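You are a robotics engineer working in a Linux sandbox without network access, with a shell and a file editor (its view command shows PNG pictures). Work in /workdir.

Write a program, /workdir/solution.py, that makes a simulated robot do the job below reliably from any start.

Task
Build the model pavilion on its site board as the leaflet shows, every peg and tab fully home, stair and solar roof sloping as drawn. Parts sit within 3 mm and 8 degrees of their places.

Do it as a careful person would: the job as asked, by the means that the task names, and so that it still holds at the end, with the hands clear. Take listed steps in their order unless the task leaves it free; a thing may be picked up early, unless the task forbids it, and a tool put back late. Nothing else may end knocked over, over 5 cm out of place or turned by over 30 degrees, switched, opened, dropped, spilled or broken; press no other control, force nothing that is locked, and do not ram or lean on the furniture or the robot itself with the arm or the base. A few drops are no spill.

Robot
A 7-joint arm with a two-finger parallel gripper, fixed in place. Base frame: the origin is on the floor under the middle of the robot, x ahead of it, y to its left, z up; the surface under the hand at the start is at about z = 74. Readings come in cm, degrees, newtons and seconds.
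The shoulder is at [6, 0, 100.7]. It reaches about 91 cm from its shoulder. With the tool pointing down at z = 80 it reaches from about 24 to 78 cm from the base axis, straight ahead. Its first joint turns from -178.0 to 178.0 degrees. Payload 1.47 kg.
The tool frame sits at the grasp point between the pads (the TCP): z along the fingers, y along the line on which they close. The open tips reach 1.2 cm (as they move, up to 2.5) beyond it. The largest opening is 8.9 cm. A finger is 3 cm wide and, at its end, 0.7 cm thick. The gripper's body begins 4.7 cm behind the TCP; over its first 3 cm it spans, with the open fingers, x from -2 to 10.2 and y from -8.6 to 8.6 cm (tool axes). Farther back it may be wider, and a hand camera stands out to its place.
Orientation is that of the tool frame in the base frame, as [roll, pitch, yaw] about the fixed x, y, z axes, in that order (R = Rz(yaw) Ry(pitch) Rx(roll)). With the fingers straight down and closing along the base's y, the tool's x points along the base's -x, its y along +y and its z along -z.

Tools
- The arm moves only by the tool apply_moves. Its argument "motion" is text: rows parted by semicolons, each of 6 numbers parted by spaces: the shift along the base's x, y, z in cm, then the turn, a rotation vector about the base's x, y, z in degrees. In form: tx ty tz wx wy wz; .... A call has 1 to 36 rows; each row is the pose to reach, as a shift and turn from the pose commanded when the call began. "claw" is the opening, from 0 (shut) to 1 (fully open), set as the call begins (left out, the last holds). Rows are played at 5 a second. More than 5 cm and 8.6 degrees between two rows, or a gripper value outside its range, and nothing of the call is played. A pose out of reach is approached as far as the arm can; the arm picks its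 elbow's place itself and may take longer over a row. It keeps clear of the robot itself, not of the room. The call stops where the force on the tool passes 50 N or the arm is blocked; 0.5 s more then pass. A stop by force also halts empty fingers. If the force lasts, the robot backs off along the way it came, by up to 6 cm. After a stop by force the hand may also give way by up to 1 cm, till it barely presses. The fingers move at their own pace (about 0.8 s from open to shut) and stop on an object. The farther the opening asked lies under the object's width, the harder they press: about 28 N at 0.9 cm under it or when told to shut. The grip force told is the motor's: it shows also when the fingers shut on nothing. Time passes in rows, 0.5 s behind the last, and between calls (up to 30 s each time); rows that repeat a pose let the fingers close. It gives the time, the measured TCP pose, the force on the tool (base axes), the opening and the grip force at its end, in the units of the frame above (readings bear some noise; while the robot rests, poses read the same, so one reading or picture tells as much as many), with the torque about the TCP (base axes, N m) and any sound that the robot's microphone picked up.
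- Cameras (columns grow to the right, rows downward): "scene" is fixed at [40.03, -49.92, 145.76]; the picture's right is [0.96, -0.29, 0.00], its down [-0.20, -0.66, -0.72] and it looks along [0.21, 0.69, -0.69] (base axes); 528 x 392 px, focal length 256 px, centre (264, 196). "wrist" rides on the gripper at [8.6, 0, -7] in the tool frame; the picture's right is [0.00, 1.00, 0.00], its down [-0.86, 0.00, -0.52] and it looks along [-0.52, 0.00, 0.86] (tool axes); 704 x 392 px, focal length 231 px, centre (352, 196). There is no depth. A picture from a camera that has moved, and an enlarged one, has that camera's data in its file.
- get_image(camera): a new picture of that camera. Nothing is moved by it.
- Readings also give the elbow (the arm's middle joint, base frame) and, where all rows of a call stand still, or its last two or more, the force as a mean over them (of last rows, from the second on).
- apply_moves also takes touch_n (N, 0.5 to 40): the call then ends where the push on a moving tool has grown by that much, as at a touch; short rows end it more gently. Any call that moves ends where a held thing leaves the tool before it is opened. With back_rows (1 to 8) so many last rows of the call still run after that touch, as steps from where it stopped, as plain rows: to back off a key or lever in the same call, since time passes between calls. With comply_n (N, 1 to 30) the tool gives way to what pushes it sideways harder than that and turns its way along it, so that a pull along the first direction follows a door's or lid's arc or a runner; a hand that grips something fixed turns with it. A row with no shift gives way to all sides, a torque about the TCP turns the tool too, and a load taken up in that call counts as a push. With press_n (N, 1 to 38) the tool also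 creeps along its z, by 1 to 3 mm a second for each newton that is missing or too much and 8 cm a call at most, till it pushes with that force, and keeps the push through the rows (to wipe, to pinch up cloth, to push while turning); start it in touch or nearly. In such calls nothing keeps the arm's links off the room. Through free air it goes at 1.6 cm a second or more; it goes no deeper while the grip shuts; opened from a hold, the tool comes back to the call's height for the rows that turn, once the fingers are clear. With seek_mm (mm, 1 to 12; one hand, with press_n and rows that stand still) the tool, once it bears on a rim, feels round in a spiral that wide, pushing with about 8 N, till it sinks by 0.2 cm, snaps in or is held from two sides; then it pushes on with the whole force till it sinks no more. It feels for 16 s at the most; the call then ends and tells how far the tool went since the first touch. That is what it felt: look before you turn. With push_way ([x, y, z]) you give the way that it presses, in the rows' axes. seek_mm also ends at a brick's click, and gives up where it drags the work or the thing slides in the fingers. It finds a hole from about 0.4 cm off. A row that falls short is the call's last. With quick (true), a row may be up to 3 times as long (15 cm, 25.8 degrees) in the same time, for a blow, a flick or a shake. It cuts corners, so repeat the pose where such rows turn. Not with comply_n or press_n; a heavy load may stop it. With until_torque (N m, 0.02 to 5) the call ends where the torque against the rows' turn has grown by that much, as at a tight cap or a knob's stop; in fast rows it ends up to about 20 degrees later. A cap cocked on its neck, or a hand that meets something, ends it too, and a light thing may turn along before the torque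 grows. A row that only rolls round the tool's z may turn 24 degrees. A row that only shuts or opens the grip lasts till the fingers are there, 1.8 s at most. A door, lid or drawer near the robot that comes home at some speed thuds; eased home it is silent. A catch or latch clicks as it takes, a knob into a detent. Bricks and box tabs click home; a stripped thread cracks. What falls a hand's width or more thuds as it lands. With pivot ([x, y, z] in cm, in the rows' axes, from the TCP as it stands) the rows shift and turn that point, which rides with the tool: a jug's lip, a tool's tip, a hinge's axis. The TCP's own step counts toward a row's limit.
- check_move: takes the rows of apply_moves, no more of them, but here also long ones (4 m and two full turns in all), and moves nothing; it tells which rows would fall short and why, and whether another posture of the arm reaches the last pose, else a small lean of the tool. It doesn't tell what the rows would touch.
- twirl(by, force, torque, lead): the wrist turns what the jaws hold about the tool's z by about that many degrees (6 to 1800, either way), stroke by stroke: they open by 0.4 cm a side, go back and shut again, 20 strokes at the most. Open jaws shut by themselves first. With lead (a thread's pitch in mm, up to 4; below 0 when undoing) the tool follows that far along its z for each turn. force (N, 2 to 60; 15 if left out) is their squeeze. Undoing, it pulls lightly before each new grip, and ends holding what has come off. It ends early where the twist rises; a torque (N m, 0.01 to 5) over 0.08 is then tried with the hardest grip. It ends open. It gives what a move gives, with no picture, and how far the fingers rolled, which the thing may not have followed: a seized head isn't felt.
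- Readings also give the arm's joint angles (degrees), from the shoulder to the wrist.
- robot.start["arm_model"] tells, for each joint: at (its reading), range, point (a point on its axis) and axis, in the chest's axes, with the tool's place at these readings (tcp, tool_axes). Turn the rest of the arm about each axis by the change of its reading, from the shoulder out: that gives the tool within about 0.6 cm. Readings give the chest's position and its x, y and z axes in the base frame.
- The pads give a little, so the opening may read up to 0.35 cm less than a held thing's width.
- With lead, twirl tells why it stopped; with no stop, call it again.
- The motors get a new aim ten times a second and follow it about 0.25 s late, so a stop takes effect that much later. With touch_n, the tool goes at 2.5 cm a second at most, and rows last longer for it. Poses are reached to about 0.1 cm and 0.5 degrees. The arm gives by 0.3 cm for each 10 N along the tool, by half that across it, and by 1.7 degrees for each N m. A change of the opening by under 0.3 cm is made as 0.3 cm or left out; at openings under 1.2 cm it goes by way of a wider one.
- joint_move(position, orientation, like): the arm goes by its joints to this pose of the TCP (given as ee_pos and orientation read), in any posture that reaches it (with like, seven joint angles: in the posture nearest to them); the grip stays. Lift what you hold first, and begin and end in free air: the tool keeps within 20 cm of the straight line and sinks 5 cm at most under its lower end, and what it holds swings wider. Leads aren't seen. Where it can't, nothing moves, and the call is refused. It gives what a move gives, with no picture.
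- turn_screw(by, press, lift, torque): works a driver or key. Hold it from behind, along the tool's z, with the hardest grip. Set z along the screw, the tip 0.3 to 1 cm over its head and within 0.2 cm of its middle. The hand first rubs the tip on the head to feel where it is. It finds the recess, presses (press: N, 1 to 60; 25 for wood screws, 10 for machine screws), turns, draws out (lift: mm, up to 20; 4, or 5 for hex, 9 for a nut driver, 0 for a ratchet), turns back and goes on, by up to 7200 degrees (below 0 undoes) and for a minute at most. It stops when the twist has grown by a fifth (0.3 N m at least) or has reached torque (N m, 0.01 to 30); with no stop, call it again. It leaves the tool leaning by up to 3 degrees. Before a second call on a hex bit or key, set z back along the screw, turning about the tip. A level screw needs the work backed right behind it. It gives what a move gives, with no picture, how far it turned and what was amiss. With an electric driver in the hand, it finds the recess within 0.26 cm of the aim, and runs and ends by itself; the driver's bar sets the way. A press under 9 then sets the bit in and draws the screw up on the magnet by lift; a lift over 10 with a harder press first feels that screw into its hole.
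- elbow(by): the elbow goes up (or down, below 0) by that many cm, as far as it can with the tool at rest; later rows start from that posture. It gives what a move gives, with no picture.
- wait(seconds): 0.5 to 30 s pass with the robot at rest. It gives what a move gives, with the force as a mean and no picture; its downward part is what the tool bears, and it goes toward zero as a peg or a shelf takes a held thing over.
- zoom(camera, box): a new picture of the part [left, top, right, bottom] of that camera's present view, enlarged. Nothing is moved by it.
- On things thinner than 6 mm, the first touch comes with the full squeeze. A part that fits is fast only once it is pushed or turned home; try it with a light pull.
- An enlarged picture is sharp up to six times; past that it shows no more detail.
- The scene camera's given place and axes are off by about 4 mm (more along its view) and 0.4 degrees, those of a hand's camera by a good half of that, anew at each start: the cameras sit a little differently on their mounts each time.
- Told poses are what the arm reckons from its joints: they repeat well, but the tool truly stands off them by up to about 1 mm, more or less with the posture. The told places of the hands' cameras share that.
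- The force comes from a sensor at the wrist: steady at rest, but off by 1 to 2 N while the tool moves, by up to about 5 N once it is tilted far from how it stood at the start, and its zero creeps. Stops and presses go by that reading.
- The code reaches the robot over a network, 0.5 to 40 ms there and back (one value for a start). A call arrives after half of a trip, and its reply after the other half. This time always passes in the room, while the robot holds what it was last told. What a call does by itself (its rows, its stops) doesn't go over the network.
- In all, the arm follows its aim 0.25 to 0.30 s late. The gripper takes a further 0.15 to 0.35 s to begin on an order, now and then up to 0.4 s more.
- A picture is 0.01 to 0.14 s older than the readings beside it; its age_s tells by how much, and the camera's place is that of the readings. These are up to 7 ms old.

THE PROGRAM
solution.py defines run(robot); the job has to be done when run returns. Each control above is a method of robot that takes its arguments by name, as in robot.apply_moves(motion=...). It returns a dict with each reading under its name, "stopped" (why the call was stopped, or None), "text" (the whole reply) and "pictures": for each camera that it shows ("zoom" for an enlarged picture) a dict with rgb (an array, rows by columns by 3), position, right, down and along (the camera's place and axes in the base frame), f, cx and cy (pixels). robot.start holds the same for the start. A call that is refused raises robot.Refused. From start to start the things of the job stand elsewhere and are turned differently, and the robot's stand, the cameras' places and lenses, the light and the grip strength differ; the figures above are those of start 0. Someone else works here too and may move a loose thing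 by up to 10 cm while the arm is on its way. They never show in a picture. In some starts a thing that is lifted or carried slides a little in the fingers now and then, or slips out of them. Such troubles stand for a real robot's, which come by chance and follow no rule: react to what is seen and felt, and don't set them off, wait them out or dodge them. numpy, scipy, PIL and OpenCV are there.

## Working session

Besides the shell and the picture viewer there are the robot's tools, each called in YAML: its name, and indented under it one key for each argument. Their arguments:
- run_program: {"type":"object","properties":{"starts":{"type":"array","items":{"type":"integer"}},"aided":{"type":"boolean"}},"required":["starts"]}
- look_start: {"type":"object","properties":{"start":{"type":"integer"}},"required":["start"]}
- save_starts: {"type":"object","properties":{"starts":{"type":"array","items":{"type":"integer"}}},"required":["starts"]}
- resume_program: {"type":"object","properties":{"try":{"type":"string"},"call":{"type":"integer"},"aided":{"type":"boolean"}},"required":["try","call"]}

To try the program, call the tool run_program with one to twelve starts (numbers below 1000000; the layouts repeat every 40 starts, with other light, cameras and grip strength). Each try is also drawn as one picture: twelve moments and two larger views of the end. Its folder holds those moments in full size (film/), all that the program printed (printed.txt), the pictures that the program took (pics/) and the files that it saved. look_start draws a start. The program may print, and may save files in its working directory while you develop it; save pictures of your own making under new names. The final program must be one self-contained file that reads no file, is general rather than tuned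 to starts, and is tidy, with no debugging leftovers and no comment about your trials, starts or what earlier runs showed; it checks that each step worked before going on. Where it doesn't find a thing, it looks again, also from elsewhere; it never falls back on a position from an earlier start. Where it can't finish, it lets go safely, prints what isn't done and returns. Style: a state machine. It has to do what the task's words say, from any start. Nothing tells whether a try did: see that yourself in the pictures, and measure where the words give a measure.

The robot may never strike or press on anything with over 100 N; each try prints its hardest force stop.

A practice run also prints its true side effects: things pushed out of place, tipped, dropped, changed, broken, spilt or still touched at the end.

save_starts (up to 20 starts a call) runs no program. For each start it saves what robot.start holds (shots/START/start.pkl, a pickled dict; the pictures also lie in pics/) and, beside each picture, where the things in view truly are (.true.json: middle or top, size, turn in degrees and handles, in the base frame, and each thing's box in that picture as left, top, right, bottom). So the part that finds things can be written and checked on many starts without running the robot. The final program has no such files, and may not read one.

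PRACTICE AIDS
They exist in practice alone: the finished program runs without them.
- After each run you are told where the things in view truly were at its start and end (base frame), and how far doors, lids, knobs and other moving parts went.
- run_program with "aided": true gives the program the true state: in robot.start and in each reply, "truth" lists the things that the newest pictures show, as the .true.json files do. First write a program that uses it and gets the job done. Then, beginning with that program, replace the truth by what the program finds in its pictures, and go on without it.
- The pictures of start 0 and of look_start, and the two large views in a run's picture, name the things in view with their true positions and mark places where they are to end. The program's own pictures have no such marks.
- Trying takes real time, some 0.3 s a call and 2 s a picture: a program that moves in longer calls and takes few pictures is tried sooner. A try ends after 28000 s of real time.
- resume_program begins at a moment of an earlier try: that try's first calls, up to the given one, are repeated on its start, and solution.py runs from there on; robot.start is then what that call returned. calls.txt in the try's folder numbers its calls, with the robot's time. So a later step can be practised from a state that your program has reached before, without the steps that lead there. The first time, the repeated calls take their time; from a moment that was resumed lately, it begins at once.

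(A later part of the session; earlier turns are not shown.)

```bash
cd /workdir && cat src/h_build.py
```

```text
# ---------------------------------------------------------------- the builder
ENTRY = 0.8     # how far the peg's end stands over its hole while the two are measured
IN_HAND = np.array([0.25, 0.06, 0.25, 1.0, 4.0, 1.0])   # spread for a part in the fingers, in the tool's frame
HOPS = sorted(((0.15 * i, 0.15 * j) for i in range(-4, 5) for j in range(-2, 3)), key=lambda h: np.hypot(h[0], 1.7 * h[1]))
OVERLOOKS = ((0, 52), (38, 52), (50, 34), (0, 32), (-50, 34), (-38, 52))    # bearing from the board's, and radius
SIDES = ((0, 25), (-70, 5), (70, 5), (-120, 5), (120, 5), (0, 0), (0, 50))  # twist and lean of views of one place


class Hand:
    """The arm with its camera and the part that it holds. H is that part's pose in the tool's frame."""

    def __init__(self, robot, scene):
        self.robot, self.scene, self.arm = robot, scene, Arm(robot)
        self.chain = self.arm.chain
        self.camera = inv(self.arm.T) @ camera_of(robot.start['pictures']['wrist'])
        self.mount = np.eye(4)
        self.kind = self.H = None

    @property
    def load(self):
        return Thing(self.kind, self.arm.T @ self.H)

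    def hold(self, kind, H):
        self.kind, self.H, self.arm.held = kind, H, self.arm.opening

    def let_go(self, opening):
        self.kind, self.H, self.arm.held = None, None, 0.0
        self.arm.grip(opening)

    def travel(self, goal, opening=None):
        """Takes the hand, and what it holds, to the goal by a clear way; tells whether it got there."""
        arm, held = self.arm, self.H is not None
        blocks = hand_blocks(*sorted(round(w, 1) for w in (arm.opening, arm.opening if opening is None else opening)))
        path = route(self.scene.room(), self.chain, arm.T, goal, blocks, (self.H, self.kind.shape.blocks) if held else None)
        if path is None:
            return False
        step = 3.0 if held else 4.0
        rows = between(arm.T, path[0], 2.0) + [path[0]] * bool(path[0][2, 3] > arm.T[2, 3] + 0.5)
        for T, following in zip(path[1:], path[2:] + [None]):
            if following is None or len(between(rows[-1], following, step)) > 1:
                rows += between(rows[-1], T, step)
        if arm.follow(rows, opening) or not arm.at(path[-1]):
            return False
        return not arm.line(goal, 0.5 if held else 2.0, rest=1, **(dict(touch_n=5) if held else {}))

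    def visit(self, T, opening=0.0):
        """The same for a place to look from, which has to be well clear of all things."""
        return self.scene.room().gap(T, hand_blocks(0, round(opening, 1)), 3) > 2.5 and self.travel(T, opening)

    def picture(self, raw):
        return Picture(raw, self.arm.T, self.arm.opening, self.mount)

    def look(self, *things):
        """The camera's picture, and an enlarged one of these things."""
        whole = self.picture(self.robot.get_image(camera='wrist')['pictures']['wrist'])
        size = np.array(whole.size)
        uv = np.clip(whole.project(np.vstack([apply(t.T, t.kind.shape.points) for t in things])), 0, size)
        share = np.clip(((np.ptp(uv, axis=0) + 2.0 * whole.scale(things[0].middle)) / size).max(), 0.25, 0.6)
        corner = np.clip((uv.min(0) + uv.max(0) - share * size) / 2, 0, size * (1 - share))
        frame = np.r_[corner, corner + share * size].astype(int).tolist()
        return [whole, self.picture(self.robot.zoom(camera='wrist', box=frame)['pictures']['zoom'])]

    def scan(self):
        """The camera's whole view at twice the detail."""
        whole = self.robot.get_image(camera='wrist')['pictures']['wrist']
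        h, w = whole['rgb'].shape[:2]
        quarters = [self.robot.zoom(camera='wrist', box=[x, y, x + w // 2, y + h // 2])['pictures']['zoom']
                    for y in (0, h // 2) for x in (0, w // 2)]
        return self.picture(mosaic(whole, quarters))

    def facing(self, point, distance, R):
        """The tool's pose with that rotation that puts the point in the middle of the picture."""
        return pose(point - R @ apply(self.camera, distance * Z), R)

    def viewpoint(self, point, distance, twist=0.0, lean=28.0):
        return self.facing(point, distance, turn(Z, self.chain.bearing(point) + 180 + twist) @ turn(Y, lean) @ DOWN)

    def look_round(self, point, distance, sides, count):
        """Views of the point from so many of the sides."""
        views = (self.scan() for side in sides if self.visit(self.viewpoint(point, distance, *side)))
        return list(itertools.islice(views, count))

    def overlook(self, bearing, places):
        """Views of the table from high over these places."""
        views = []
        for aside, radius in places:
            T = self.viewpoint(np.r_[self.chain.shoulder[:2] + radius * turn(Z, bearing + aside)[:2, 0], TABLE_Z], 47)
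            q = self.chain.solve(T)
            if self.arm.T[2, 3] < TABLE_Z + 30:
                self.arm.line(shifted(self.arm.T, Z * (TABLE_Z + 36 - self.arm.T[2, 3])), opening=0)
            if q is not None and self.arm.swing(T, q):
                self.arm.line(T, rest=1, opening=0)
                views.append(self.scan())
        return views

    def measure_load(self, pictures):
        """Measures where the part is in the fingers, if the pictures show it well."""
        frame, fitted = self.arm.T @ pose((0, 0, tip_of(self.arm.opening) - 0.8)), []
        for spread in (IN_HAND, 3 * IN_HAND):
            if all(t.support < 0.8 for t in fitted):
                fitted.append(fit(self.load, pictures, self.scene.things(), spread, frame))
        best = max(fitted, key=lambda t: t.support)
        if best.support > 0.55:
            self.H = inv(self.arm.T) @ best.T


class Builder:
    """The state machine. Each state is a method that does one thing and returns the next state."""

    def __init__(self, robot):
        self.scene = Scene()
        self.hand = Hand(robot, self.scene)
        self.arm, self.chain = self.hand.arm, self.hand.chain
        self.views = []
        self.step = 0
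        self.part = self.take = self.put = None
        self.seating = True     # whether the part goes to its seat or to a rest on the table
        self.trouble = None     # where to begin a search
        self.barred = set()
        self.tries = Counter()
        self.failure = None

    def run(self):
        state = self.survey
        while state is not None:
            state = self.do(state)

    def do(self, state):
        try:
            return state()
        except Slipped:
            return self.recover

    def spent(self, what, limit):
        """Counts a try at something in this step; tells whether there were too many."""
        self.tries[what, self.step] += 1
        return self.tries[what, self.step] > limit

    def give_up(self, why):
        self.failure = why
        return self.finish

    # ------------------------------------------------------------ states: getting to know the table
    def survey(self):
        scene, hand = self.scene, self.hand
        first, views = self.chain.bearing(self.arm.T[:3, 3]), []
        for aside in np.sign(first) * np.array([0, -40, 40, -80, 80]):
            views += hand.overlook(first, [(aside, 52)])
            scene.table = Table(TABLE_Z, views, self.chain.shoulder[:2] - 120)
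            board, merit = scene.finder(views).find(BOARD)
            if merit > 1.1:
                break
        else:
            return self.give_up('the site board was not found')
        self.views = hand.overlook(self.chain.bearing(board.middle), OVERLOOKS)
        scene.board = fit(board, self.views, [], np.array([0.5, 0.5, 1.0, 0.2, 0.2, 2.0]))
        scene.table = Table(scene.board.T[2, 3] - BOARD_TOP, self.views, self.chain.shoulder[:2] - 120)
        merit, leaflet = find_leaflet(self.views, scene.table, self.chain.shoulder)
        scene.leaflet = leaflet if merit > 1.5 else None
        return self.calibrate

    def calibrate(self):
        scene, hand = self.scene, self.hand
        self.views += hand.look_round(scene.board.middle, 25, ((-110, 5), (-50, -8), (0, 25), (50, -8), (110, 5)), 5)
        hand.mount, scene.board.T = calibrated(scene.board, self.views)
        scene.table.z = scene.board.T[2, 3] - BOARD_TOP
        for picture in self.views:
            picture.remount(hand.mount)
        return self.take_stock

    def take_stock(self):
        self.scene.find_racks(self.views)
        self.scene.find_parts(self.views)
        self.views = []
        return self.search if self.scene.lacking() else self.choose

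    def search(self):
        """Looks round the place of a trouble, then farther afield, till all parts are known."""
        scene, hand = self.scene, self.hand
        bearing = self.chain.bearing(scene.board.middle)
        rounds = [lambda: hand.look_round(self.trouble, 26, SIDES, 3)] * (self.trouble is not None)
        rounds += [lambda: hand.overlook(bearing, OVERLOOKS)]
        rounds += [lambda p=p: hand.look_round(p, 32, SIDES, 2) for p in scene.table.places(self.chain.shoulder)]
        for views in (look() for look in rounds):
            scene.review(views)
            scene.find_racks(views)
            scene.find_parts(views)
            if not scene.lacking():
                break
        self.trouble = None
        return self.choose

    # ------------------------------------------------------------ states: planning
    def choose(self):
        scene = self.scene
        self.step = scene.tally()
        if self.step is None:
            return self.inspect
        kind = LEAFLET_STEPS[self.step][0]
        if self.spent('choose', 16):
            return self.give_up(f'the {kind.name} would not go home')
        if all(t.kind is not kind for t in scene.loose):
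            return self.give_up(f'the {kind.name} was not found') if self.spent('search', 1) else self.search
        for self.part, self.seating, holds in self.plans(kind):
            if holds:
                self.take, self.put = holds
                return self.approach
        if self.spent('plan', 2):
            return self.give_up(f'there is no way to take the {kind.name}')
        self.trouble = next(t.middle for t in scene.loose if t.kind is kind)
        self.barred.clear()
        return self.search

    def plans(self, kind):
        """What to move next, best first: the part, whether it goes to its seat, and the holds if there are any."""
        scene, seat = self.scene, self.scene.seat(self.step)
        strays = [t for t in scene.loose if scene.on_board(t)]
        parts = [t for t in strays if t.kind is kind] or [t for t in scene.loose if t.kind is kind]
        parts.sort(key=lambda t: abs(t.T[2, 2]) < 0.99)
        for stray in strays:
            if stray.kind is not kind and Room(-np.inf, [stray]).gap(seat, kind.shape.blocks) < 1:
                yield stray, False, self.clearing(stray)
        for part in parts:
            yield part, True, self.planner(part).transfer(kind, part.T, seat, barred=self.barred)
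        for part in parts:
            spot = scene.free_spot(self.chain.shoulder, part)
            yield part, False, self.planner(part).detour(kind, part.T, seat, spot, self.barred)
        for other in sorted(scene.loose, key=lambda t: np.linalg.norm(t.middle - parts[0].middle)):
            if other is not parts[0] and np.linalg.norm(other.middle - parts[0].middle) < 12:
                yield other, False, self.clearing(other)

    def planner(self, *but):
        return Planner(self.chain, self.scene.room(*but))

    def clearing(self, part):
        """The holds that take a part out of the way."""
        planner = self.planner(part)
        rests = planner.rests(part.kind, self.scene.free_spot(self.chain.shoulder, part))
        return planner.cheapest(part.kind, part.T, rests, self.barred)[1]

    # ------------------------------------------------------------ states: taking a part
    def approach(self):
        scene, hand, part, take = self.scene, self.hand, self.part, self.take
        opening, pictures = take.grasp.width + take.play, []
        upright = swung(take.tool[:3, 2], -Z) @ take.tool[:3, :3]
        if angle_between(take.tool[:3, 2], -Z) > 20 and hand.visit(hand.facing(part.middle, 19, upright), opening):
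            pictures += hand.look(part)
        if not hand.travel(shifted(take.tool, HOVER * Z), opening):
            return self.back_off
        pictures += hand.look(part)
        seen, merit = scene.finder(pictures, part).confirm(part)
        near = [t for t in scene.loose if t is not part and np.linalg.norm(t.middle - part.middle) < 16]
        if merit < LIKELY and seen.support < 0.8:
            scene.forget(part)
        moved = any(scene.verify(t, pictures[::2]) is None for t in near) and not self.spent('neighbours', 2)
        if moved or part not in scene.loose:
            self.trouble = part.middle
            return self.search
        shift, turned = apart(part.kind, seen.T, part.T)
        part.T, take.T = seen.T, aligned(part.kind, seen.T, take.T)
        return self.choose if shift > 0.5 or turned > 8 or scene.is_home(part, self.step) else self.pick

    def pick(self):
        arm, take = self.arm, self.take
        arm.line(shifted(take.tool, (HOVER - 1.5) * Z), 1.0)
        touched = arm.line(take.tool, 0.5, touch_n=4) or arm.line(take.tool)
        if touched and arm.T[2, 3] > take.tool[2, 3] + 0.3:
            return self.back_off
        arm.grip(0)
        if not -0.45 < arm.opening - take.grasp.width < 0.3:
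            arm.grip(take.grasp.width + take.play)
            return self.back_off
        error = offset(inv(arm.T) @ take.tool, np.eye(4))
        self.scene.forget(self.part)
        self.hand.hold(self.part.kind, nudged(np.eye(4), error * [1, 0, 1, 0, 1, 0]) @ inv(take.grasp.G))
        return self.release if arm.rise(2.0, 0.4) else self.carry

    def back_off(self):
        """After a failed try to take a part: up again, and no more of that grasp."""
        self.barred.update(g for g in grasps_of(self.part.kind) if g.like(self.take.grasp))
        self.arm.rise(HOVER)
        return self.choose

    def recover(self):
        """The part has fallen: up and away from it, and look where it lies."""
        self.trouble = self.hand.load.middle
        self.trouble[2] = self.scene.table.z + 3
        self.hand.let_go(self.arm.opening + 0.5)
        self.arm.rise(5)
        return self.search

    # ------------------------------------------------------------ states: placing a part
    def tool_for(self, up):
        """The tool's pose that has the held part that far over its goal."""
        kind, H = self.hand.kind, self.hand.H
        goal = aligned(kind, self.scene.seat(self.step), self.put.T) if self.seating else self.put.T
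        return shifted(aligned(kind, goal, self.put.tool @ H), up * Z) @ inv(H)

    @property
    def short(self):
        """How far the held part stands over its goal."""
        return self.hand.load.middle[2] - Thing(self.hand.kind, self.tool_for(0) @ self.hand.H).middle[2]

    def track(self, pictures, *held):
        """Measures the board and the thing that this step's part sits on; tells whether they are where they were."""
        scene, host = self.scene, self.scene.host(self.step)[0]
        for thing in dict.fromkeys((scene.board, host)):
            seen = fit(thing, pictures, scene.things() + list(held), FLAT)
            if seen.support > 0.6 and thing is scene.board:
                scene.move_board(seen.T)
            elif seen.support > 0.6:
                thing.T = seen.T
        return seen.support > 0.6

    def carry(self):
        if self.hand.travel(self.tool_for(PEG + ENTRY)):
            return self.align
        self.arm.rise(4)
        return self.set_aside if self.spent('carry', 1) else self.carry

    def align(self):
        hand, arm = self.hand, self.arm
        for _ in range(3):
            pictures = hand.look(hand.load, Thing(hand.kind, self.tool_for(0) @ hand.H))
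            hand.measure_load(pictures)
            if self.seating and not self.track(pictures, hand.load):
                self.trouble = self.scene.board.middle
                return self.set_aside
            d = offset(self.tool_for(PEG + ENTRY), arm.T)
            if np.linalg.norm(d[:2]) < 0.25 and np.linalg.norm(d[3:]) < 0.025:
                break
            arm.line(self.tool_for(PEG + ENTRY), 0.3, rest=1, touch_n=5)
        return self.insert if self.seating else self.lay_down

    def insert(self):
        """Feels for the hole: down till it touches, and if that is the rim, up, a little aside and down again."""
        arm = self.arm
        across = unit(arm.T[:3, 1] * [1, 1, 0])
        hops = [x * np.cross(Z, across) + y * across for x, y in HOPS[:5 + 8 * (self.tries['insert', self.step] % 4)]]
        felt, over = [], PEG + 0.25
        while hops:
            hop = hops.pop(0)
            arm.line(shifted(self.tool_for(over), hop), 0.3)
            arm.line(shifted(self.tool_for(-0.9), hop), 0.1, touch_n=9)
            felt.append((self.short, hop))
            (lowest, best), rim = min(felt, key=lambda f: f[0]), max(short for short, _ in felt)
            if self.short < max(0.12, rim - 0.36):
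                return self.release
            if lowest < rim - 0.36 and best is not hop:
                hops.insert(0, best)
                felt = [f for f in felt if f[1] is not best]
            over = max(over, rim + 0.35)
            arm.line(shifted(arm.aim, (over - self.short) * Z), 0.3)
        self.tries['insert', self.step] += 1
        arm.line(self.tool_for(max(PEG + ENTRY, over)), 0.3, rest=1)
        return self.align if self.tries['insert', self.step] % 4 else self.set_aside

    def set_aside(self):
        """Finds a rest on the table for the part as it is held."""
        hand, planner = self.hand, self.planner()
        grasp = Grasp(inv(hand.H), self.take.grasp.width, 0.0)
        rests = planner.rests(hand.kind, self.scene.free_spot(self.chain.shoulder, hand.load))
        holds = [(risk, planner.hold(hand.kind, T, grasp)) for risk, T in rests]
        holds = [(risk + hold.cost, hold) for risk, hold in holds if hold]
        self.seating = False
        if not holds or self.spent('set aside', 6):
            self.arm.line(shifted(self.arm.aim, -30 * Z), 0.5, touch_n=4)
            return self.release
        self.put = min(holds, key=lambda h: h[0])[1]
        return self.carry

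    def lay_down(self):
        self.arm.line(self.tool_for(0.6), 0.3, rest=1)
        self.arm.line(self.tool_for(-0.8), 0.1, touch_n=3)
        return self.release

    def release(self):
        self.part = self.hand.load
        self.hand.let_go(self.put.grasp.width + self.put.play)
        self.arm.rise(5)
        return self.check

    def check(self):
        """Looks whether the part stands where it was left; choose then counts it as built if that is its seat."""
        scene, part = self.scene, self.part
        pictures = self.hand.look(part)
        if self.seating:
            self.track(pictures, part)
            if apart(part.kind, part.T, scene.seat(self.step))[0] < 1:
                part.T = scene.seat(self.step)
        part = fit(part, pictures, scene.things(), STILL)
        scene.loose.append(part)
        if part.support > 0.75 and (scene.is_home(part, self.step) or not self.seating) and self.trouble is None:
            return self.choose
        self.trouble = part.middle if self.trouble is None else self.trouble
        return self.search

    # ------------------------------------------------------------ states: the end
    def inspect(self):
        """Looks the whole model over once more."""
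        scene = self.scene
        scene.review(self.hand.look_round(apply(scene.board.T, (2, -2, 8)), 26, SIDES, 3))
        if scene.tally() is None or self.spent('inspect', 2):
            return self.finish
        self.trouble = scene.board.middle
        return self.search

    def finish(self):
        self.arm.rise(max(TABLE_Z + 30 - self.arm.T[2, 3], 0), ROW_SHIFT)
        left = [kind.name for step, (kind, _, _) in enumerate(LEAFLET_STEPS) if step not in self.scene.built]
        if left:
            print(f'Not done, as {self.failure or "the last look shows"}: {", ".join(left)}')
        return None


def run(robot):
    Builder(robot).run()
```

```bash
cd /workdir && cat exp/dbg.py dev.py mk.sh lg.sh cl.sh tmp/edit.py; ls runs | tail -30; du -sh runs; df -h . | tail -1
```

```text
# ======== development wrapper (not part of the final program)
import pickle,time,traceback,sys,base64
np.set_printoptions(suppress=True,precision=2,linewidth=200)
KN={k:n for n,k in list(globals().items()) if isinstance(k,Kind) and n.isupper()}
LOG=open('log.txt','w'); T0=time.time()
def log(*a): print(*a,file=LOG,flush=True)
class Spy:
    def __init__(s,r): s._r=r; s.start=r.start; s.Refused=r.Refused; s.n=0; s.t=0; s.drop=None
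    def __getattr__(s,name):
        def call(**k):
            if name=='apply_moves' and s.drop and k['motion'].count(';')>3:
                rows=k['motion'].split(';'); n=max(1,int(len(rows)*s.drop.pop(0))); s.drop=None
                r=s._r.apply_moves(motion=';'.join(rows[:n])); s._r.apply_moves(motion='0 0 0 0 0 0',claw=min(1,(r['width']+1)/8.88))
                r=s._r.apply_moves(motion='0 0 0 0 0 0',claw=0); s.n+=3; r['stopped']='made drop'; log('  !! made drop',r['ee_pos']); return r
            r=getattr(s._r,name)(**k); s.n+=1
            if r.get('stopped') and 'as much as was asked' not in r['stopped']: log('  !! stop',f'#{s.n}',r['stopped'][:70],r['ee_pos'])
            if 'ee_pos' in r:
                s.t=r['t']
                m=k.get('motion',''); kk={a:b for a,b in k.items() if a not in('motion','like','position','orientation')}
                log(f"   #{s.n} {name} n={m.count(';')+1} last=[{' '.join('%.2f'%float(v) for v in m.split(';')[-1].split())}] {kk} -> p={r['ee_pos']} o={r['orientation']} F={r['contact_force']} w={r['width']} g={r['grip_force']} q3={r['joint angles'][2]} q7={r['joint angles'][6]}", ('STOP '+str(r['stopped'])) if r['stopped'] else '', *[l for l in r['text'].split('\n') if 'sound' in l.lower() or 'heard' in l.lower() or 'short' in l.lower()])
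            return r
        return call
SPY=None; SHEET=[]
def crop(p,t,things,size=260):
    c=p.project(t.middle); h=(t.kind.shape.radius*1.15+0.5)*p.scale(t.middle); k=size/2/h
    M=np.array([[k,0,size/2-k*c[0]+0.5*k-0.5],[0,k,size/2-k*c[1]+0.5*k-0.5]])
    im=cv2.warpAffine(np.clip(p.rgb,0,255).astype(np.uint8)[...,::-1].copy(),M,(size,size),flags=cv2.INTER_LINEAR)
    for u,v in (Trace(t,p,things,0.1).uv-c)*k+size/2:
        if 0<=u<size and 0<=v<size: im[int(v),int(u)]=(255,0,255)
    return im
_fit=fit
def fit(thing,pictures,others,spread,frame=None):
    r=_fit(thing,pictures,others,spread,frame)
    who=sys._getframe(1).f_code.co_name
    if who=='<listcomp>': who=sys._getframe(2).f_code.co_name
    if who not in('refined','calibrated','verify','review'):
        d=offset(r.T,thing.T)
        if frame is not None: d=np.r_[frame[:3,:3].T@(apply(r.T@inv(thing.T),frame[:3,3])-frame[:3,3]),frame[:3,:3].T@d[3:]]
        log(f"  fit[{who}] #{SPY.n} {thing.kind.name}: d={d[:3]} r={np.degrees(d[3:])} sup={r.support:.2f} n={r.edges:.0f} at {r.T[:3,3]} tilt {tilt_of(r.T):.1f}")
        im=crop(pictures[0 if thing.kind.shape.radius>7 else -1],r,[o for o in others if o is not thing])
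        cv2.putText(im,f'{SPY.n} {who} {r.support:.2f}',(2,12),0,0.42,(0,255,255),1); SHEET.append(im)
        FITS.append((SPY.n,who,KN.get(thing.kind),thing.T,r.T,spread,frame,[(KN[o.kind],o.T) for o in others if o is not thing],[(p.T,p.tool,p.opening,p.f,p.centre) for p in pictures]))
    return r
FITS=[]
_find=Finder.find
def find(s,kind,*a,**k):
    t0=time.time(); t,m=_find(s,kind,*a,**k)
    log(f"  find {kind.name}: {m:.2f}",*(() if t is None else (t.middle,f'yaw {yaw_of(t.T):.0f} tilt {tilt_of(t.T):.0f} sup {t.support:.2f}')),f'{time.time()-t0:.1f}s'); return t,m
Finder.find=find
_ver=Scene.verify
def verify(s,t,pictures,*a):
    r=_ver(s,t,pictures,*a); who=sys._getframe(1).f_code.co_name
    if r is None: log(f"  !! gone[{who}] #{SPY.n} {t.kind.name} {t.middle}")
    elif r.edges and (r.support<0.75 or apart(t.kind,t.T,r.T)[0]>0.25): log(f"  verify[{who}] #{SPY.n} {t.kind.name} sup {r.support:.2f} off",np.array(apart(t.kind,t.T,r.T)))
    return r
Scene.verify=verify
class Pk(pickle.Pickler):
    def persistent_id(s,o):
        if isinstance(o,Kind): return KN[o]
        if isinstance(o,type) and o.__name__ in('Thing','Scene','Table','Hold','Grasp','Chain'): return o.__name__
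class Un(pickle.Unpickler):
    def persistent_load(s,n): return globals()[n]
import io
def dump(b):
    d={k:v for k,v in vars(b).items() if k not in('hand','arm','views','barred')}
    d['hand_']={k:v for k,v in vars(b.hand).items() if k not in('robot','arm')}; d['held_']=b.arm.held
    f=io.BytesIO(); Pk(f).dump(d); return f.getvalue()
DROPS={}
def run(robot):
    global SPY
    SPY=Spy(robot); snaps={}; events=[]
    if RESUME:
        n,name,blob=RESUME; b=Builder.__new__(Builder); vars(b).update(Un(io.BytesIO(base64.b64decode(blob))).load()); SPY.n=n
        b.hand=Hand.__new__(Hand); vars(b.hand).update(b.hand_); b.hand.robot=SPY; b.barred=set(); b.tries=Counter()
        b.views=[]; b.arm=b.hand.arm=Arm.__new__(Arm); b.arm.robot=SPY; b.arm.chain=b.chain; b.arm.held=b.held_
        b.arm.reading=robot.start if 'ee_pos' in robot.start else SPY.wait(seconds=0.5); b.arm.aim=b.arm.T; state=getattr(b,name)
    else:
        b=Builder(SPY); state=b.survey
    drops={k:list(v) for k,v in DROPS.items()}
    try:
        while state is not None:
            was=state.__name__
            if was=='approach' and b.step>=STOP: break
            log(f"[{was}] step {b.step} call {SPY.n} t={SPY.t:.0f} real={time.time()-T0:.0f}")
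            snaps[len(snaps)]=(SPY.n,was,b.step,dump(b))
            if was in('recover','back_off','set_aside','search','lay_down'): events.append(f'{b.step}:{was}')
            SPY.drop=drops.get(b.step) if was=='carry' and b.seating else None
            n0=SPY.n; state=b.do(state)
            if was=='insert' and b.hand.H is not None:
                P=b.hand.load.T; d=offset(P,aligned(b.part.kind,b.scene.seat(b.step),P)); log('  == seated',b.part.kind.name,d[:3],np.degrees(d[3:]),'in tool',b.arm.T[:3,:3].T@d[:3],'calls',SPY.n-n0,'->',state and state.__name__)
                if SPY.n-n0>8: events.append(f'{b.step}:hops{(SPY.n-n0)//3}')
            if was=='calibrate': log('  mount',b.hand.mount[:3,3],np.degrees(rotvec(b.hand.mount[:3,:3])),'board',b.scene.board.T[:3,3],yaw_of(b.scene.board.T))
            if was=='choose' and state==b.approach:
                log('  grasp',b.part.kind.name,'G',b.take.grasp.G[:3,3],'z',b.take.grasp.G[:3,2],'w %.1f'%b.take.grasp.width,'costs %.2f %.2f %.2f'%(b.take.grasp.cost,b.take.cost,b.put.cost),'play',b.take.play,b.put.play,'lean %.0f>%.0f'%tuple(angle_between(h.tool[:3,2],-Z) for h in (b.take,b.put)),'seat' if b.seating else f'rest {b.put.T[:3,3]} {-b.put.T[2,:3]}')
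    except Exception:
        log(traceback.format_exc()); print(traceback.format_exc()[-600:])
    print('built',len(b.scene.built),'real %.0f s'%(time.time()-T0),*events)
    pickle.dump(dict(snaps=snaps,fits=FITS),open('dbg.pkl','wb'))
    for i in range(0,len(SHEET),35):
        S=SHEET[i:i+35]; S+=[S[0]*0]*(-len(S)%7)
        cv2.imwrite(f'sheet{i//35}.jpg',np.vstack([np.hstack(S[j:j+7]) for j in range(0,len(S),7)]))
import glob,pickle,json,sys,time
for _f in sorted(glob.glob('/workdir/src/*.py')): exec(compile(open(_f).read(),_f,'exec'))
np.set_printoptions(suppress=True,precision=3,linewidth=200)
NAMES={'grey lift core':CORE,'white column':COLUMN,'orange wall':WALL,'yellow end wall':END_WALL,'teal window screen':SCREEN,'round tree':ROUND_TREE,'pointed tree':POINTED_TREE,'red stair':STAIRS,'solar roof':SOLAR,'gold lantern':LANTERN,'white upper floor':FLOOR,'grey roof':ROOF,'blue dome':DOME,'model site board':BOARD}
def truth(s):
    out={}
    for c in ('scene','wrist'):
        for x in json.load(open(f'/workdir/shots/{s}/pics/000_{c}.true.json'))['things']: out[(x['name'],tuple(x['centre']))]=x
    return [x for x in out.values() if x['name'] in NAMES]
def tpose(x):
    k=NAMES[x['name']]; T=level(*x['centre'],x['yaw']); return k,T@pose(-k.shape.middle)
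def survey_pics(path,mount=np.eye(4)):
    D=pickle.load(open(path,'rb')); out=[]
    for d in D['log']:
        st=d['state']; T=pose(st['ee_pos'],Rotation.from_euler('xyz',st['orientation'],degrees=True).as_matrix())
        out.append(Picture(mosaic(d['full'],d['tiles']),T,st['width'],mount))
    return out
def draw(p,things,scale=1,col=(255,0,255),others=None):
    im=np.clip(p.rgb,0,255).astype(np.uint8)[...,::-1].copy()
    if scale!=1: im=cv2.resize(im,None,fx=scale,fy=scale,interpolation=cv2.INTER_AREA if scale<1 else cv2.INTER_CUBIC)
    for t in things:
        tr=Trace(t,p,[o for o in (things if others is None else others) if o is not t],0.1)
        for u,v in tr.uv*scale: im[min(int(v),im.shape[0]-1),min(int(u),im.shape[1]-1)]=col
    return im
def tile(ims,cols):
    h=max(i.shape[0] for i in ims); w=max(i.shape[1] for i in ims); rows=(len(ims)+cols-1)//cols
    M=np.zeros((rows*h,cols*w,3),np.uint8)
    for k,i in enumerate(ims): M[k//cols*h:k//cols*h+i.shape[0],k%cols*w:k%cols*w+i.shape[1]]=i
    return M
def world(s):
    o,K=pickle.load(open(f'tmp/w{s}.pkl','rb')); tb=Table.__new__(Table); tb.z=74.0; tb.outline=o
    return tb,[Thing(globals()[n],T) for n,T in K]
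def crop(p,t,things=None,size=240,half=None):
    c=p.project(t.middle); h=(half or t.kind.shape.radius*1.5+0.8)*p.scale(t.middle); k=size/2/h
    M=np.array([[k,0,size/2-k*c[0]+0.5*k-0.5],[0,k,size/2-k*c[1]+0.5*k-0.5]])
    im=cv2.warpAffine(np.clip(p.rgb,0,255).astype(np.uint8)[...,::-1].copy(),M,(size,size),flags=cv2.INTER_CUBIC)
    tr=Trace(t,p,[o for o in things or [] if o is not t],0.1)
    for u,v in (tr.uv-c)*k+size/2:
        if 0<=u<size and 0<=v<size: im[int(v),int(u)]=(255,0,255)
    return im
import io,os
class Un(pickle.Unpickler):
    def persistent_load(s,n): return globals()[n]
def rdir(r): return glob.glob(f'/workdir/runs/{r}*')[0] if not os.path.isdir(f'/workdir/runs/{r}') else f'/workdir/runs/{r}'
def snap(r,call,name=None):
    S=pickle.load(open(rdir(r)+'/dbg.pkl','rb'))['snaps']
    n,nm,step,blob=[s for s in S.values() if s[0]==call and name in(None,s[1])][0]
    b=Builder.__new__(Builder); vars(b).update(Un(io.BytesIO(blob)).load()); b.camera=b.hand_['camera']; b.mount=b.hand_['mount']; b.barred=set(); return b
def raw(r,call):
    C=[int(l.split()[0]) for l in open(rdir(r)+'/calls.txt') if l.split()[3] in('get_image','zoom')]
    F=sorted([f for f in glob.glob(rdir(r)+'/pics/*.png') if '/000_' not in f],key=lambda f:int(os.path.basename(f).split('_')[0]))
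    f=F[C.index(call)-len(C)]; j=json.load(open(f[:-4]+'.json'))
    return dict({k:np.array(v) if isinstance(v,list) else v for k,v in j.items()},rgb=cv2.imread(f)[...,::-1].copy())
def pic(r,call,b,opening=0,scan=False):
    w=raw(r,call)
    if scan: w=mosaic(w,[raw(r,call+i) for i in range(1,5)])
    return Picture(w,camera_of(w)@inv(b.camera),opening,b.mount)
def scans(r,b,upto):
    C=[l.split() for l in open(rdir(r)+'/calls.txt')]
    return [pic(r,int(c[0]),b,0,True) for c in C if c[3]=='get_image' and int(c[0])<=upto]
def fits(r,kinds=None,who=None):
    for n,w,k,T0,T1,spread,frame,others,ps in pickle.load(open(rdir(r)+'/dbg.pkl','rb'))['fits']:
        if (kinds is None or k in kinds) and (who is None or w in who) and len(ps)<=2:
            P=[]
            for i,(T,tool,op,f,c) in enumerate(ps):
                p=Picture(raw(r,n-len(ps)+1+i),tool,op,np.eye(4)); p.T=T; P.append(p)
            yield n,w,k,T0,T1,spread,frame,[Thing(globals()[a],T) for a,T in others],P
#!/bin/bash
# usage: mk.sh [stop step] [run dir] [snapshot call]     (no arguments: the final program)
if [ -z "$1" ]; then cat src/*.py > solution.py; exit; fi
cat src/*.py exp/dbg.py > solution.py
echo "STOP=$1" >> solution.py
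if [ -z "$2" ]; then echo "RESUME=None" >> solution.py; else python3 - "$2" "$3" "$4" >> solution.py <<'PY'
import pickle,sys,base64
S=pickle.load(open(f'runs/{sys.argv[1]}/dbg.pkl','rb'))['snaps']
n,name,step,blob=[s for s in S.values() if s[0]==int(sys.argv[2]) and (not sys.argv[3] or s[1]==sys.argv[3])][0]
print('RESUME=',(n,name,base64.b64encode(blob).decode()))
PY
fi
#!/bin/bash
# lg.sh run from-call to-call [width]: the log between two calls, without the calls
awk -v a=${2:-0} -v b=${3:-99999} '/^   #/{n=substr($1,2)+0} /^\[/{n=$5+0} n>=a&&n<=b' runs/$1*/log.txt | grep -v '^   #' | grep -v '^\[\(approach\|pick\|carry\|align\|release\|check\|insert\)' | sed 's/  */ /g; s/\[ /[/g; s/ \]/]/g' | cut -c1-${4:-150}
#!/bin/bash
# cl.sh run from-call to-call: the calls
awk -v a=$2 -v b=$3 '/^   #/{n=substr($1,2)+0; if(n>=a&&n<=b)print}' runs/$1*/log.txt | sed 's/  */ /g; s/apply_moves//; s/the force on the tool changed.*/touch/; s/stopped in //' | cut -c1-230
def sub(f,a,b,n=1):
    s=open(f).read(); assert s.count(a)>=1,(f,a); open(f,'w').write(s.replace(a,b,n))
def between(f,a,b,new):
    s=open(f).read(); i=s.index(a); j=s.index(b,i) if b else len(s); open(f,'w').write(s[:i]+new+s[j:])
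007_start0
007_start19
007_start4
007_start8
008_start0
008_start1
008_start2
008_start3
008_start4
008_start5
008_start6
008_start7
008_start8
008_start9
009_start1
018_start1
018_start3
019_start1
019_start2
019_start4
019_start5
020_start1
020_start2
020_start4
020_start5
1.6G	runs
/dev/vda        252G  3.0G   79G   4% /
```

```bash
cd /workdir && grep -n "step 12" runs/020_start2/log.txt | head -30; ./lg.sh 020_start2 380 560 170 | head -90
```

```text
395:[approach] step 12 call 316 t=439 real=623
399:[pick] step 12 call 320 t=446 real=629
405:[carry] step 12 call 325 t=455 real=635
408:[align] step 12 call 327 t=461 real=641
421:[insert] step 12 call 336 t=466 real=650
439:[align] step 12 call 352 t=491 real=724
443:[set_aside] step 12 call 354 t=491 real=726
444:[carry] step 12 call 354 t=491 real=726
447:[align] step 12 call 356 t=500 real=734
449:[lay_down] step 12 call 358 t=500 real=736
452:[release] step 12 call 360 t=504 real=739
455:[check] step 12 call 362 t=507 real=741
457:[search] step 12 call 364 t=507 real=743
466:[choose] step 12 call 386 t=526 real=766
 verify[review] #386 upper floor sup 0.86 off [1.15 0.26]
[choose] step 12 call 386 t=526 real=766
 grasp yellow end wall G [0.5 0. 4.06] z [0. 0. -1.] w 5.6 costs 0.77 0.24 0.24 play 1.3 1.3 lean 0>0 seat
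 fit[confirm] #391 yellow end wall: d=[0.03 -0.04 -0.01] r=[-0. -0.05 -0.05] sup=0.94 n=608 at [46.88 38.95 80.83] tilt 0.1
 verify[<genexpr>] #391 window screen sup 0.75 off [0.05 0.32]
 fit[measure_load] #400 yellow end wall: d=[0.01 -0.03 0.05] r=[-0.03 0.2 0.05] sup=0.94 n=541 at [45.92 38.24 82.09] tilt 0.2
 fit[track] #400 site board: d=[0.03 0.02 0.03] r=[0.06 -0.46 0.16] sup=0.83 n=503 at [50.69 33.87 75.84] tilt 0.6
 fit[track] #400 upper floor: d=[0.23 0.25 -0.08] r=[0.25 0.06 -0.1] sup=0.56 n=458 at [50.09 33.39 80.18] tilt 0.4
[set_aside] step 8 call 400 t=553 real=792
 fit[measure_load] #404 yellow end wall: d=[-0.04 -0.01 -0.01] r=[0.05 -0.03 -0.12] sup=0.96 n=541 at [26.38 62.72 75.89] tilt 0.1
[lay_down] step 8 call 404 t=560 real=802
 fit[check] #410 yellow end wall: d=[0.05 0.02 0.02] r=[-0.49 0.14 -0.05] sup=0.79 n=610 at [26.41 62.82 74.56] tilt 0.6
[search] step 8 call 410 t=567 real=810
 verify[review] #432 upper floor sup 0.87 off [1.13 0.21]
[choose] step 8 call 432 t=585 real=834
 grasp yellow end wall G [0.5 0. 4.06] z [0. 0. -1.] w 5.6 costs 0.77 0.24 0.24 play 1.3 1.3 lean 0>0 seat
 fit[confirm] #436 yellow end wall: d=[-0.01 0.02 -0.] r=[-0.07 0.03 -0.02] sup=0.97 n=604 at [54.62 28.84 80.81] tilt 0.1
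 fit[measure_load] #446 yellow end wall: d=[0.04 -0.04 0.01] r=[0.27 0.21 0.16] sup=0.95 n=540 at [45.91 38.22 82.17] tilt 0.3
 fit[track] #446 site board: d=[0.02 0.03 0.02] r=[0.14 -0.52 0.22] sup=0.85 n=509 at [50.67 33.89 75.86] tilt 0.7
 fit[track] #446 upper floor: d=[-0.55 -0.32 0.07] r=[0.02 -0.05 -0.08] sup=0.43 n=493 at [49.28 32.84 80.35] tilt 0.6
[set_aside] step 8 call 446 t=612 real=863
 fit[measure_load] #450 yellow end wall: d=[-0.07 0.04 0.02] r=[-0.02 0.04 -0.22] sup=0.97 n=538 at [31.86 24.96 75.9] tilt 0.3
[lay_down] step 8 call 450 t=618 real=871
 fit[check] #456 yellow end wall: d=[0.02 0.01 0.05] r=[-0.19 -0.18 -0.14] sup=0.93 n=613 at [31.92 25.07 74.55] tilt 0.2
[search] step 8 call 456 t=624 real=878
 verify[review] #477 upper floor sup 0.91 off [1.09 0.5]
[choose] step 8 call 477 t=639 real=899
 grasp yellow end wall G [-0.5 0. 0.34] z [0. 0. 1.] w 5.6 costs 0.77 0.00 0.24 play 1.3 1.3 lean 1>0 seat
 fit[confirm] #481 yellow end wall: d=[0.01 0.01 -0.01] r=[0.47 -0.12 0.02] sup=0.93 n=662 at [26.42 62.83 74.54] tilt 0.1
 fit[measure_load] #490 yellow end wall: d=[-0.05 -0.01 0.04] r=[-0.15 0.13 0.08] sup=0.94 n=543 at [45.95 38.18 86.49] tilt 179.8
 fit[track] #490 site board: d=[0.03 0.02 0.02] r=[0.19 -0.46 0.2] sup=0.84 n=508 at [50.69 33.88 75.83] tilt 0.5
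 fit[track] #490 upper floor: d=[-0.33 -0.21 -0.09] r=[0.19 0.16 -0.19] sup=0.48 n=480 at [49.53 32.94 80.16] tilt 0.2
[set_aside] step 8 call 490 t=663 real=923
 fit[measure_load] #494 yellow end wall: d=[-0.03 0.02 -0.03] r=[-0.02 0.04 -0.15] sup=0.97 n=538 at [26.36 62.77 80.34] tilt 179.8
[lay_down] step 8 call 494 t=670 real=931
 fit[check] #500 yellow end wall: d=[-0.03 -0.01 -0.01] r=[-0.13 0.16 -0.06] sup=0.93 n=612 at [26.34 62.83 78.94] tilt 179.9
[search] step 8 call 500 t=677 real=938
 verify[review] #521 rack of walls and columns sup 0.73 off [0.08 0.49]
 verify[review] #521 upper floor sup 0.92 off [1.1 0.68]
[choose] step 8 call 521 t=693 real=960
 grasp yellow end wall G [-0.5 0. 4.06] z [0. 0. -1.] w 5.6 costs 0.77 0.00 0.24 play 1.3 1.3 lean 0>0 seat
 fit[confirm] #525 yellow end wall: d=[0.01 0.04 -0.01] r=[0.06 0.15 -0.23] sup=0.97 n=658 at [31.9 25.07 74.55] tilt 0.1
 fit[measure_load] #534 yellow end wall: d=[0.04 -0.04 -0.01] r=[-0.09 0.06 -0.06] sup=0.94 n=537 at [45.92 38.14 82.12] tilt 0.5
 fit[track] #534 site board: d=[0.04 0.01 0.01] r=[0.16 -0.28 0.1] sup=0.82 n=511 at [50.69 33.86 75.8] tilt 0.3
 fit[track] #534 upper floor: d=[0.21 0.22 -0.05] r=[0.08 0.12 -0.38] sup=0.51 n=468 at [50.09 33.35 80.18] tilt 0.1
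[set_aside] step 8 call 534 t=716 real=982
 fit[measure_load] #538 yellow end wall: d=[-0.04 0.05 -0.02] r=[0.02 0.11 -0.21] sup=0.98 n=538 at [31.87 25. 75.96] tilt 0.1
[lay_down] step 8 call 538 t=722 real=989
 fit[check] #544 yellow end wall: d=[-0.03 0. -0.01] r=[0.03 0.09 -0.1] sup=0.96 n=612 at [31.87 25.07 74.57] tilt 0.0
[search] step 8 call 544 t=730 real=995
 verify[review] #565 upper floor sup 0.91 off [1.08 0.56]
```

```bash
cd /workdir && ./cl.sh 020_start5 345 374; echo; ./cl.sh 020_start5 595 620
```

```text
 #345  n=10 last=[-0.00 0.00 -5.00 0.06 -0.04 0.02] {'touch_n': 4} -> p=[64.67, 15.24, 79.06] o=[-179.7, 0.1, -45.1] F=[0.2, -0.2, 0.2] w=6.91 g=0.0 q3=120.0 q7=29.8 
 #346  n=1 last=[0.01 0.00 0.00 -0.02 0.01 -0.00] {} -> p=[64.66, 15.24, 79.07] o=[-179.7, 0.1, -45.1] F=[0.1, -0.3, 0.4] w=6.91 g=0.0 q3=119.9 q7=29.8 
 #347  n=1 last=[0.00 0.00 0.00 0.00 0.00 0.00] {'claw': 0.0} -> p=[64.67, 15.25, 79.09] o=[-179.7, 0.1, -45.1] F=[0.1, -0.3, 0.2] w=5.6 g=27.6 q3=119.9 q7=29.8 
 #348  n=6 last=[0.00 0.00 2.00 0.00 0.00 0.00] {} -> p=[64.69, 15.23, 81.04] o=[-179.7, 0.1, -45.1] F=[0.1, -0.2, 0.0] w=5.6 g=28.1 q3=118.4 q7=30.3 
 #349  n=14 last=[-8.05 19.12 6.23 -0.35 0.09 -3.10] {} -> p=[56.6, 34.43, 87.28] o=[179.9, 0.0, -48.3] F=[0.2, -0.2, -0.4] w=5.6 g=27.3 q3=114.3 q7=55.7 
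 #350  n=3 last=[0.01 -0.01 -1.00 -0.01 -0.02 0.02] {'touch_n': 5} -> p=[56.66, 34.3, 86.27] o=[179.9, 0.0, -48.3] F=[0.3, -0.5, -0.2] w=5.6 g=27.5 q3=114.8 q7=55.2 
 #353  n=2 last=[-0.00 -0.11 -0.57 0.61 -0.03 -0.13] {} -> p=[56.64, 34.31, 85.7] o=[-179.6, 0.1, -48.3] F=[0.4, -0.2, -0.2] w=5.6 g=27.2 q3=115.0 q7=54.6 
 #354  n=17 last=[0.00 -0.01 -1.70 0.03 0.04 -0.01] {'touch_n': 9} -> p=[56.78, 34.26, 85.38] o=[-179.6, 0.1, -48.3] F=[0.1, -0.1, 0.2] w=5.6 g=27.9 q3=115.2 q7=54.5 STOP row 11: touch
 #355  n=2 last=[0.00 0.00 0.35 0.00 0.00 0.00] {} -> p=[56.65, 34.21, 85.72] o=[-179.6, 0.1, -48.3] F=[0.5, -0.5, 0.0] w=5.6 g=27.5 q3=114.9 q7=54.5 
 #356  n=1 last=[-0.20 0.11 0.00 0.15 0.20 -0.06] {} -> p=[56.45, 34.29, 85.69] o=[-179.8, 0.6, -48.3] F=[0.2, 0.1, -0.1] w=5.6 g=27.2 q3=115.0 q7=54.5 
 #357  n=18 last=[0.02 0.01 -1.70 -0.02 -0.06 -0.01] {'touch_n': 9} -> p=[56.51, 34.37, 85.46] o=[-179.8, 0.6, -48.3] F=[-0.1, -0.5, 1.1] w=5.6 g=27.4 q3=115.1 q7=54.5 STOP row 11: touch
 #358  n=2 last=[0.00 0.00 0.35 0.00 0.00 0.00] {} -> p=[56.49, 34.38, 85.81] o=[-179.8, 0.6, -48.3] F=[0.2, -0.1, -0.2] w=5.6 g=27.4 q3=114.9 q7=54.6 
 #359  n=2 last=[0.24 -0.24 0.00 -0.09 -0.28 -0.06] {} -> p=[56.7, 34.12, 85.79] o=[-179.6, 0.1, -48.3] F=[0.1, -0.2, 0.0] w=5.6 g=27.4 q3=114.7 q7=54.4 
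 #360  n=18 last=[0.01 0.00 -1.78 0.03 0.04 -0.01] {'touch_n': 9} -> p=[56.76, 34.14, 85.45] o=[-179.6, 0.1, -48.3] F=[0.1, -0.2, 0.8] w=5.6 g=27.8 q3=114.8 q7=54.3 STOP row 11: touch
 #361  n=2 last=[0.00 0.00 0.36 0.00 0.00 0.00] {} -> p=[56.73, 34.14, 85.75] o=[-179.6, 0.1, -48.3] F=[0.0, -0.3, -0.2] w=5.6 g=27.4 q3=114.6 q7=54.3 
 #362  n=1 last=[0.01 0.21 0.01 0.15 0.20 -0.06] {} -> p=[56.67, 34.29, 85.75] o=[-179.6, 0.1, -48.3] F=[0.1, -0.2, -0.1] w=5.6 g=27.1 q3=114.6 q7=54.5 
 #363  n=18 last=[0.02 0.01 -1.78 0.03 0.04 -0.01] {'touch_n': 9} -> p=[56.85, 34.37, 85.46] o=[-179.3, 0.5, -48.8] F=[0.3, -0.3, 0.4] w=5.6 g=27.4 q3=114.9 q7=54.6 STOP row 12: touch
 #364  n=2 last=[0.00 0.00 0.35 0.00 0.00 0.00] {} -> p=[56.69, 34.29, 85.79] o=[-179.3, 0.6, -48.8] F=[0.2, 0.0, 0.1] w=5.6 g=27.4 q3=114.5 q7=54.6 
 #365  n=2 last=[-0.28 -0.21 0.00 -0.36 0.15 0.45] {} -> p=[56.5, 34.16, 85.8] o=[-179.8, 0.4, -48.3] F=[0.2, -0.3, 0.0] w=5.6 g=27.1 q3=114.4 q7=54.3 
 #366  n=18 last=[0.01 -0.00 -1.79 0.01 -0.03 -0.01] {'touch_n': 9} -> p=[56.51, 34.16, 85.45] o=[-179.9, 0.4, -48.3] F=[-0.2, -0.5, 0.9] w=5.6 g=27.0 q3=114.6 q7=54.2 STOP row 11: touch
 #367  n=2 last=[0.00 0.00 0.36 0.00 0.00 0.00] {} -> p=[56.48, 34.14, 85.77] o=[-179.8, 0.4, -48.3] F=[0.2, -0.5, 0.2] w=5.6 g=27.6 q3=114.3 q7=54.2 
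 #368  n=3 last=[0.14 0.09 0.47 0.11 -0.21 -0.06] {} -> p=[56.59, 34.2, 86.22] o=[-179.8, 0.4, -48.3] F=[0.1, -0.3, -0.1] w=5.6 g=27.2 q3=114.1 q7=54.5 
 #371  n=2 last=[0.02 -0.01 -0.55 -0.04 -0.01 0.10] {} -> p=[56.64, 34.22, 85.74] o=[-179.8, 0.4, -48.3] F=[0.1, -0.3, -0.1] w=5.6 g=27.4 q3=114.4 q7=54.3 
 #372  n=18 last=[0.00 0.00 -1.71 0.00 -0.03 0.01] {'touch_n': 9} -> p=[56.69, 34.24, 84.9] o=[-179.8, 0.4, -48.3] F=[-0.4, -0.2, 0.9] w=5.6 g=27.7 q3=114.9 q7=54.0 STOP row 17: touch
 #373  n=1 last=[0.00 0.00 0.00 0.00 0.00 0.00] {'claw': 0.7770270270270269} -> p=[56.65, 34.16, 84.91] o=[-179.8, 0.4, -48.3] F=[0.1, -0.2, 0.0] w=6.91 g=0.1 q3=114.8 q7=53.9 
 #374  n=6 last=[0.00 0.00 5.00 0.00 0.00 0.00] {} -> p=[56.64, 34.18, 89.93] o=[-179.7, 0.4, -48.3] F=[0.2, -0.4, 0.2] w=6.91 g=0.0 q3=111.7 q7=55.5 

 #595  n=6 last=[0.00 0.00 2.00 0.00 0.00 0.00] {} -> p=[55.53, 54.77, 81.3] o=[179.9, -14.2, 30.7] F=[0.1, -0.2, -0.2] w=2.92 g=27.8 q3=126.0 q7=-2.2 
 #596  n=17 last=[-13.69 -17.29 11.55 0.81 -0.58 26.16] {} -> p=[41.71, 37.47, 92.78] o=[180.0, -15.2, 56.6] F=[0.2, 0.1, -0.2] w=2.92 g=27.9 q3=94.9 q7=-36.3 
 #597  n=23 last=[0.02 0.01 -10.94 0.01 0.02 0.03] {'touch_n': 5} -> p=[41.8, 37.57, 81.85] o=[180.0, -15.2, 56.5] F=[0.1, -0.3, -0.3] w=2.92 g=27.9 q3=120.5 q7=-49.8 
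 #600  n=2 last=[0.05 -0.03 -0.50 -0.50 0.44 0.05] {} -> p=[41.89, 37.53, 81.43] o=[180.0, -14.7, 57.0] F=[0.2, -0.1, -0.1] w=2.92 g=28.3 q3=121.3 q7=-50.7 
 #601  n=18 last=[-0.01 -0.01 -1.71 -0.01 0.05 -0.05] {'touch_n': 9} -> p=[41.9, 37.57, 80.99] o=[-179.9, -14.9, 57.0] F=[0.0, -0.3, -0.1] w=2.92 g=28.0 q3=122.2 q7=-51.5 STOP row 11: touch
 #602  n=2 last=[0.00 0.00 0.37 0.00 0.00 0.00] {} -> p=[41.82, 37.46, 81.31] o=[-179.9, -14.9, 57.0] F=[0.0, -0.2, -0.1] w=2.92 g=28.0 q3=121.4 q7=-51.2 
 #603  n=1 last=[-0.12 -0.18 0.01 -0.27 0.27 -0.29] {} -> p=[41.7, 37.35, 81.35] o=[-179.9, -14.4, 56.5] F=[0.0, 0.0, -0.2] w=2.92 g=28.1 q3=120.8 q7=-50.0 
 #604  n=17 last=[0.01 0.00 -1.70 0.03 -0.00 0.04] {'touch_n': 9} -> p=[41.8, 37.41, 81.07] o=[-179.8, -14.7, 56.5] F=[0.2, 0.1, 0.4] w=2.92 g=27.8 q3=121.6 q7=-50.9 STOP row 10: touch
 #605  n=2 last=[0.00 0.00 0.35 0.00 0.00 0.00] {} -> p=[41.74, 37.29, 81.38] o=[-179.8, -14.2, 56.6] F=[0.1, -0.1, -0.3] w=2.92 g=27.4 q3=120.6 q7=-50.0 
 #606  n=1 last=[0.14 0.24 0.01 -0.07 0.02 0.16] {} -> p=[41.91, 37.59, 81.39] o=[-179.8, -14.2, 56.5] F=[0.3, -0.3, -0.3] w=2.92 g=27.5 q3=120.9 q7=-49.8 
 #607  n=18 last=[0.00 0.01 -1.75 0.05 -0.04 0.04] {'touch_n': 9} -> p=[41.93, 37.58, 81.05] o=[-179.8, -14.4, 56.6] F=[0.4, 0.0, 0.5] w=2.88 g=27.7 q3=121.6 q7=-50.8 STOP row 11: touch
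 #608  n=2 last=[0.00 0.00 0.37 0.00 0.00 0.00] {} -> p=[41.92, 37.58, 81.37] o=[-179.8, -14.4, 56.6] F=[0.1, -0.3, -0.1] w=2.88 g=27.9 q3=121.0 q7=-50.3 
 #609  n=1 last=[-0.21 0.00 0.01 0.10 -0.09 0.08] {} -> p=[41.7, 37.57, 81.46] o=[-179.8, -14.4, 56.6] F=[0.1, -0.2, -0.1] w=2.88 g=27.5 q3=120.6 q7=-50.0 
 #610  n=18 last=[0.00 0.00 -1.76 0.02 -0.02 0.02] {'touch_n': 9} -> p=[41.77, 37.6, 81.06] o=[-179.6, -14.7, 56.6] F=[0.5, 0.1, 0.3] w=2.88 g=27.6 q3=121.6 q7=-51.0 STOP row 11: touch
 #611  n=2 last=[0.00 0.00 0.36 0.00 0.00 0.00] {} -> p=[41.67, 37.51, 81.35] o=[-179.6, -14.6, 56.6] F=[0.3, -0.2, -0.2] w=2.88 g=28.3 q3=120.8 q7=-50.6 
 #612  n=1 last=[0.22 -0.17 0.02 -0.24 -0.10 0.03] {} -> p=[41.86, 37.43, 81.46] o=[179.8, -14.2, 56.7] F=[0.0, -0.2, -0.1] w=2.88 g=28.0 q3=120.3 q7=-49.8 
 #613  n=18 last=[0.02 -0.00 -1.76 0.10 0.03 0.02] {'touch_n': 9} -> p=[41.92, 37.49, 81.04] o=[180.0, -14.4, 56.8] F=[0.4, -0.3, -0.2] w=2.88 g=28.2 q3=121.3 q7=-50.9 STOP row 11: touch
 #614  n=2 last=[0.00 0.00 0.38 0.00 0.00 0.00] {} -> p=[41.92, 37.36, 81.38] o=[180.0, -14.4, 56.7] F=[0.2, -0.1, -0.2] w=2.88 g=28.3 q3=120.6 q7=-50.6 
 #615  n=3 last=[-0.07 0.03 0.50 0.21 0.07 -0.05] {} -> p=[41.8, 37.44, 81.93] o=[179.9, -14.4, 56.8] F=[0.0, -0.1, -0.1] w=2.88 g=28.3 q3=119.4 q7=-49.7 
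 #618  n=3 last=[-0.10 -0.18 -0.15 9.95 -4.48 0.02] {'touch_n': 5} -> p=[41.75, 37.29, 81.75] o=[-177.8, -25.0, 56.1] F=[0.3, -0.1, -0.1] w=2.88 g=28.1 q3=127.6 q7=-68.6 
```

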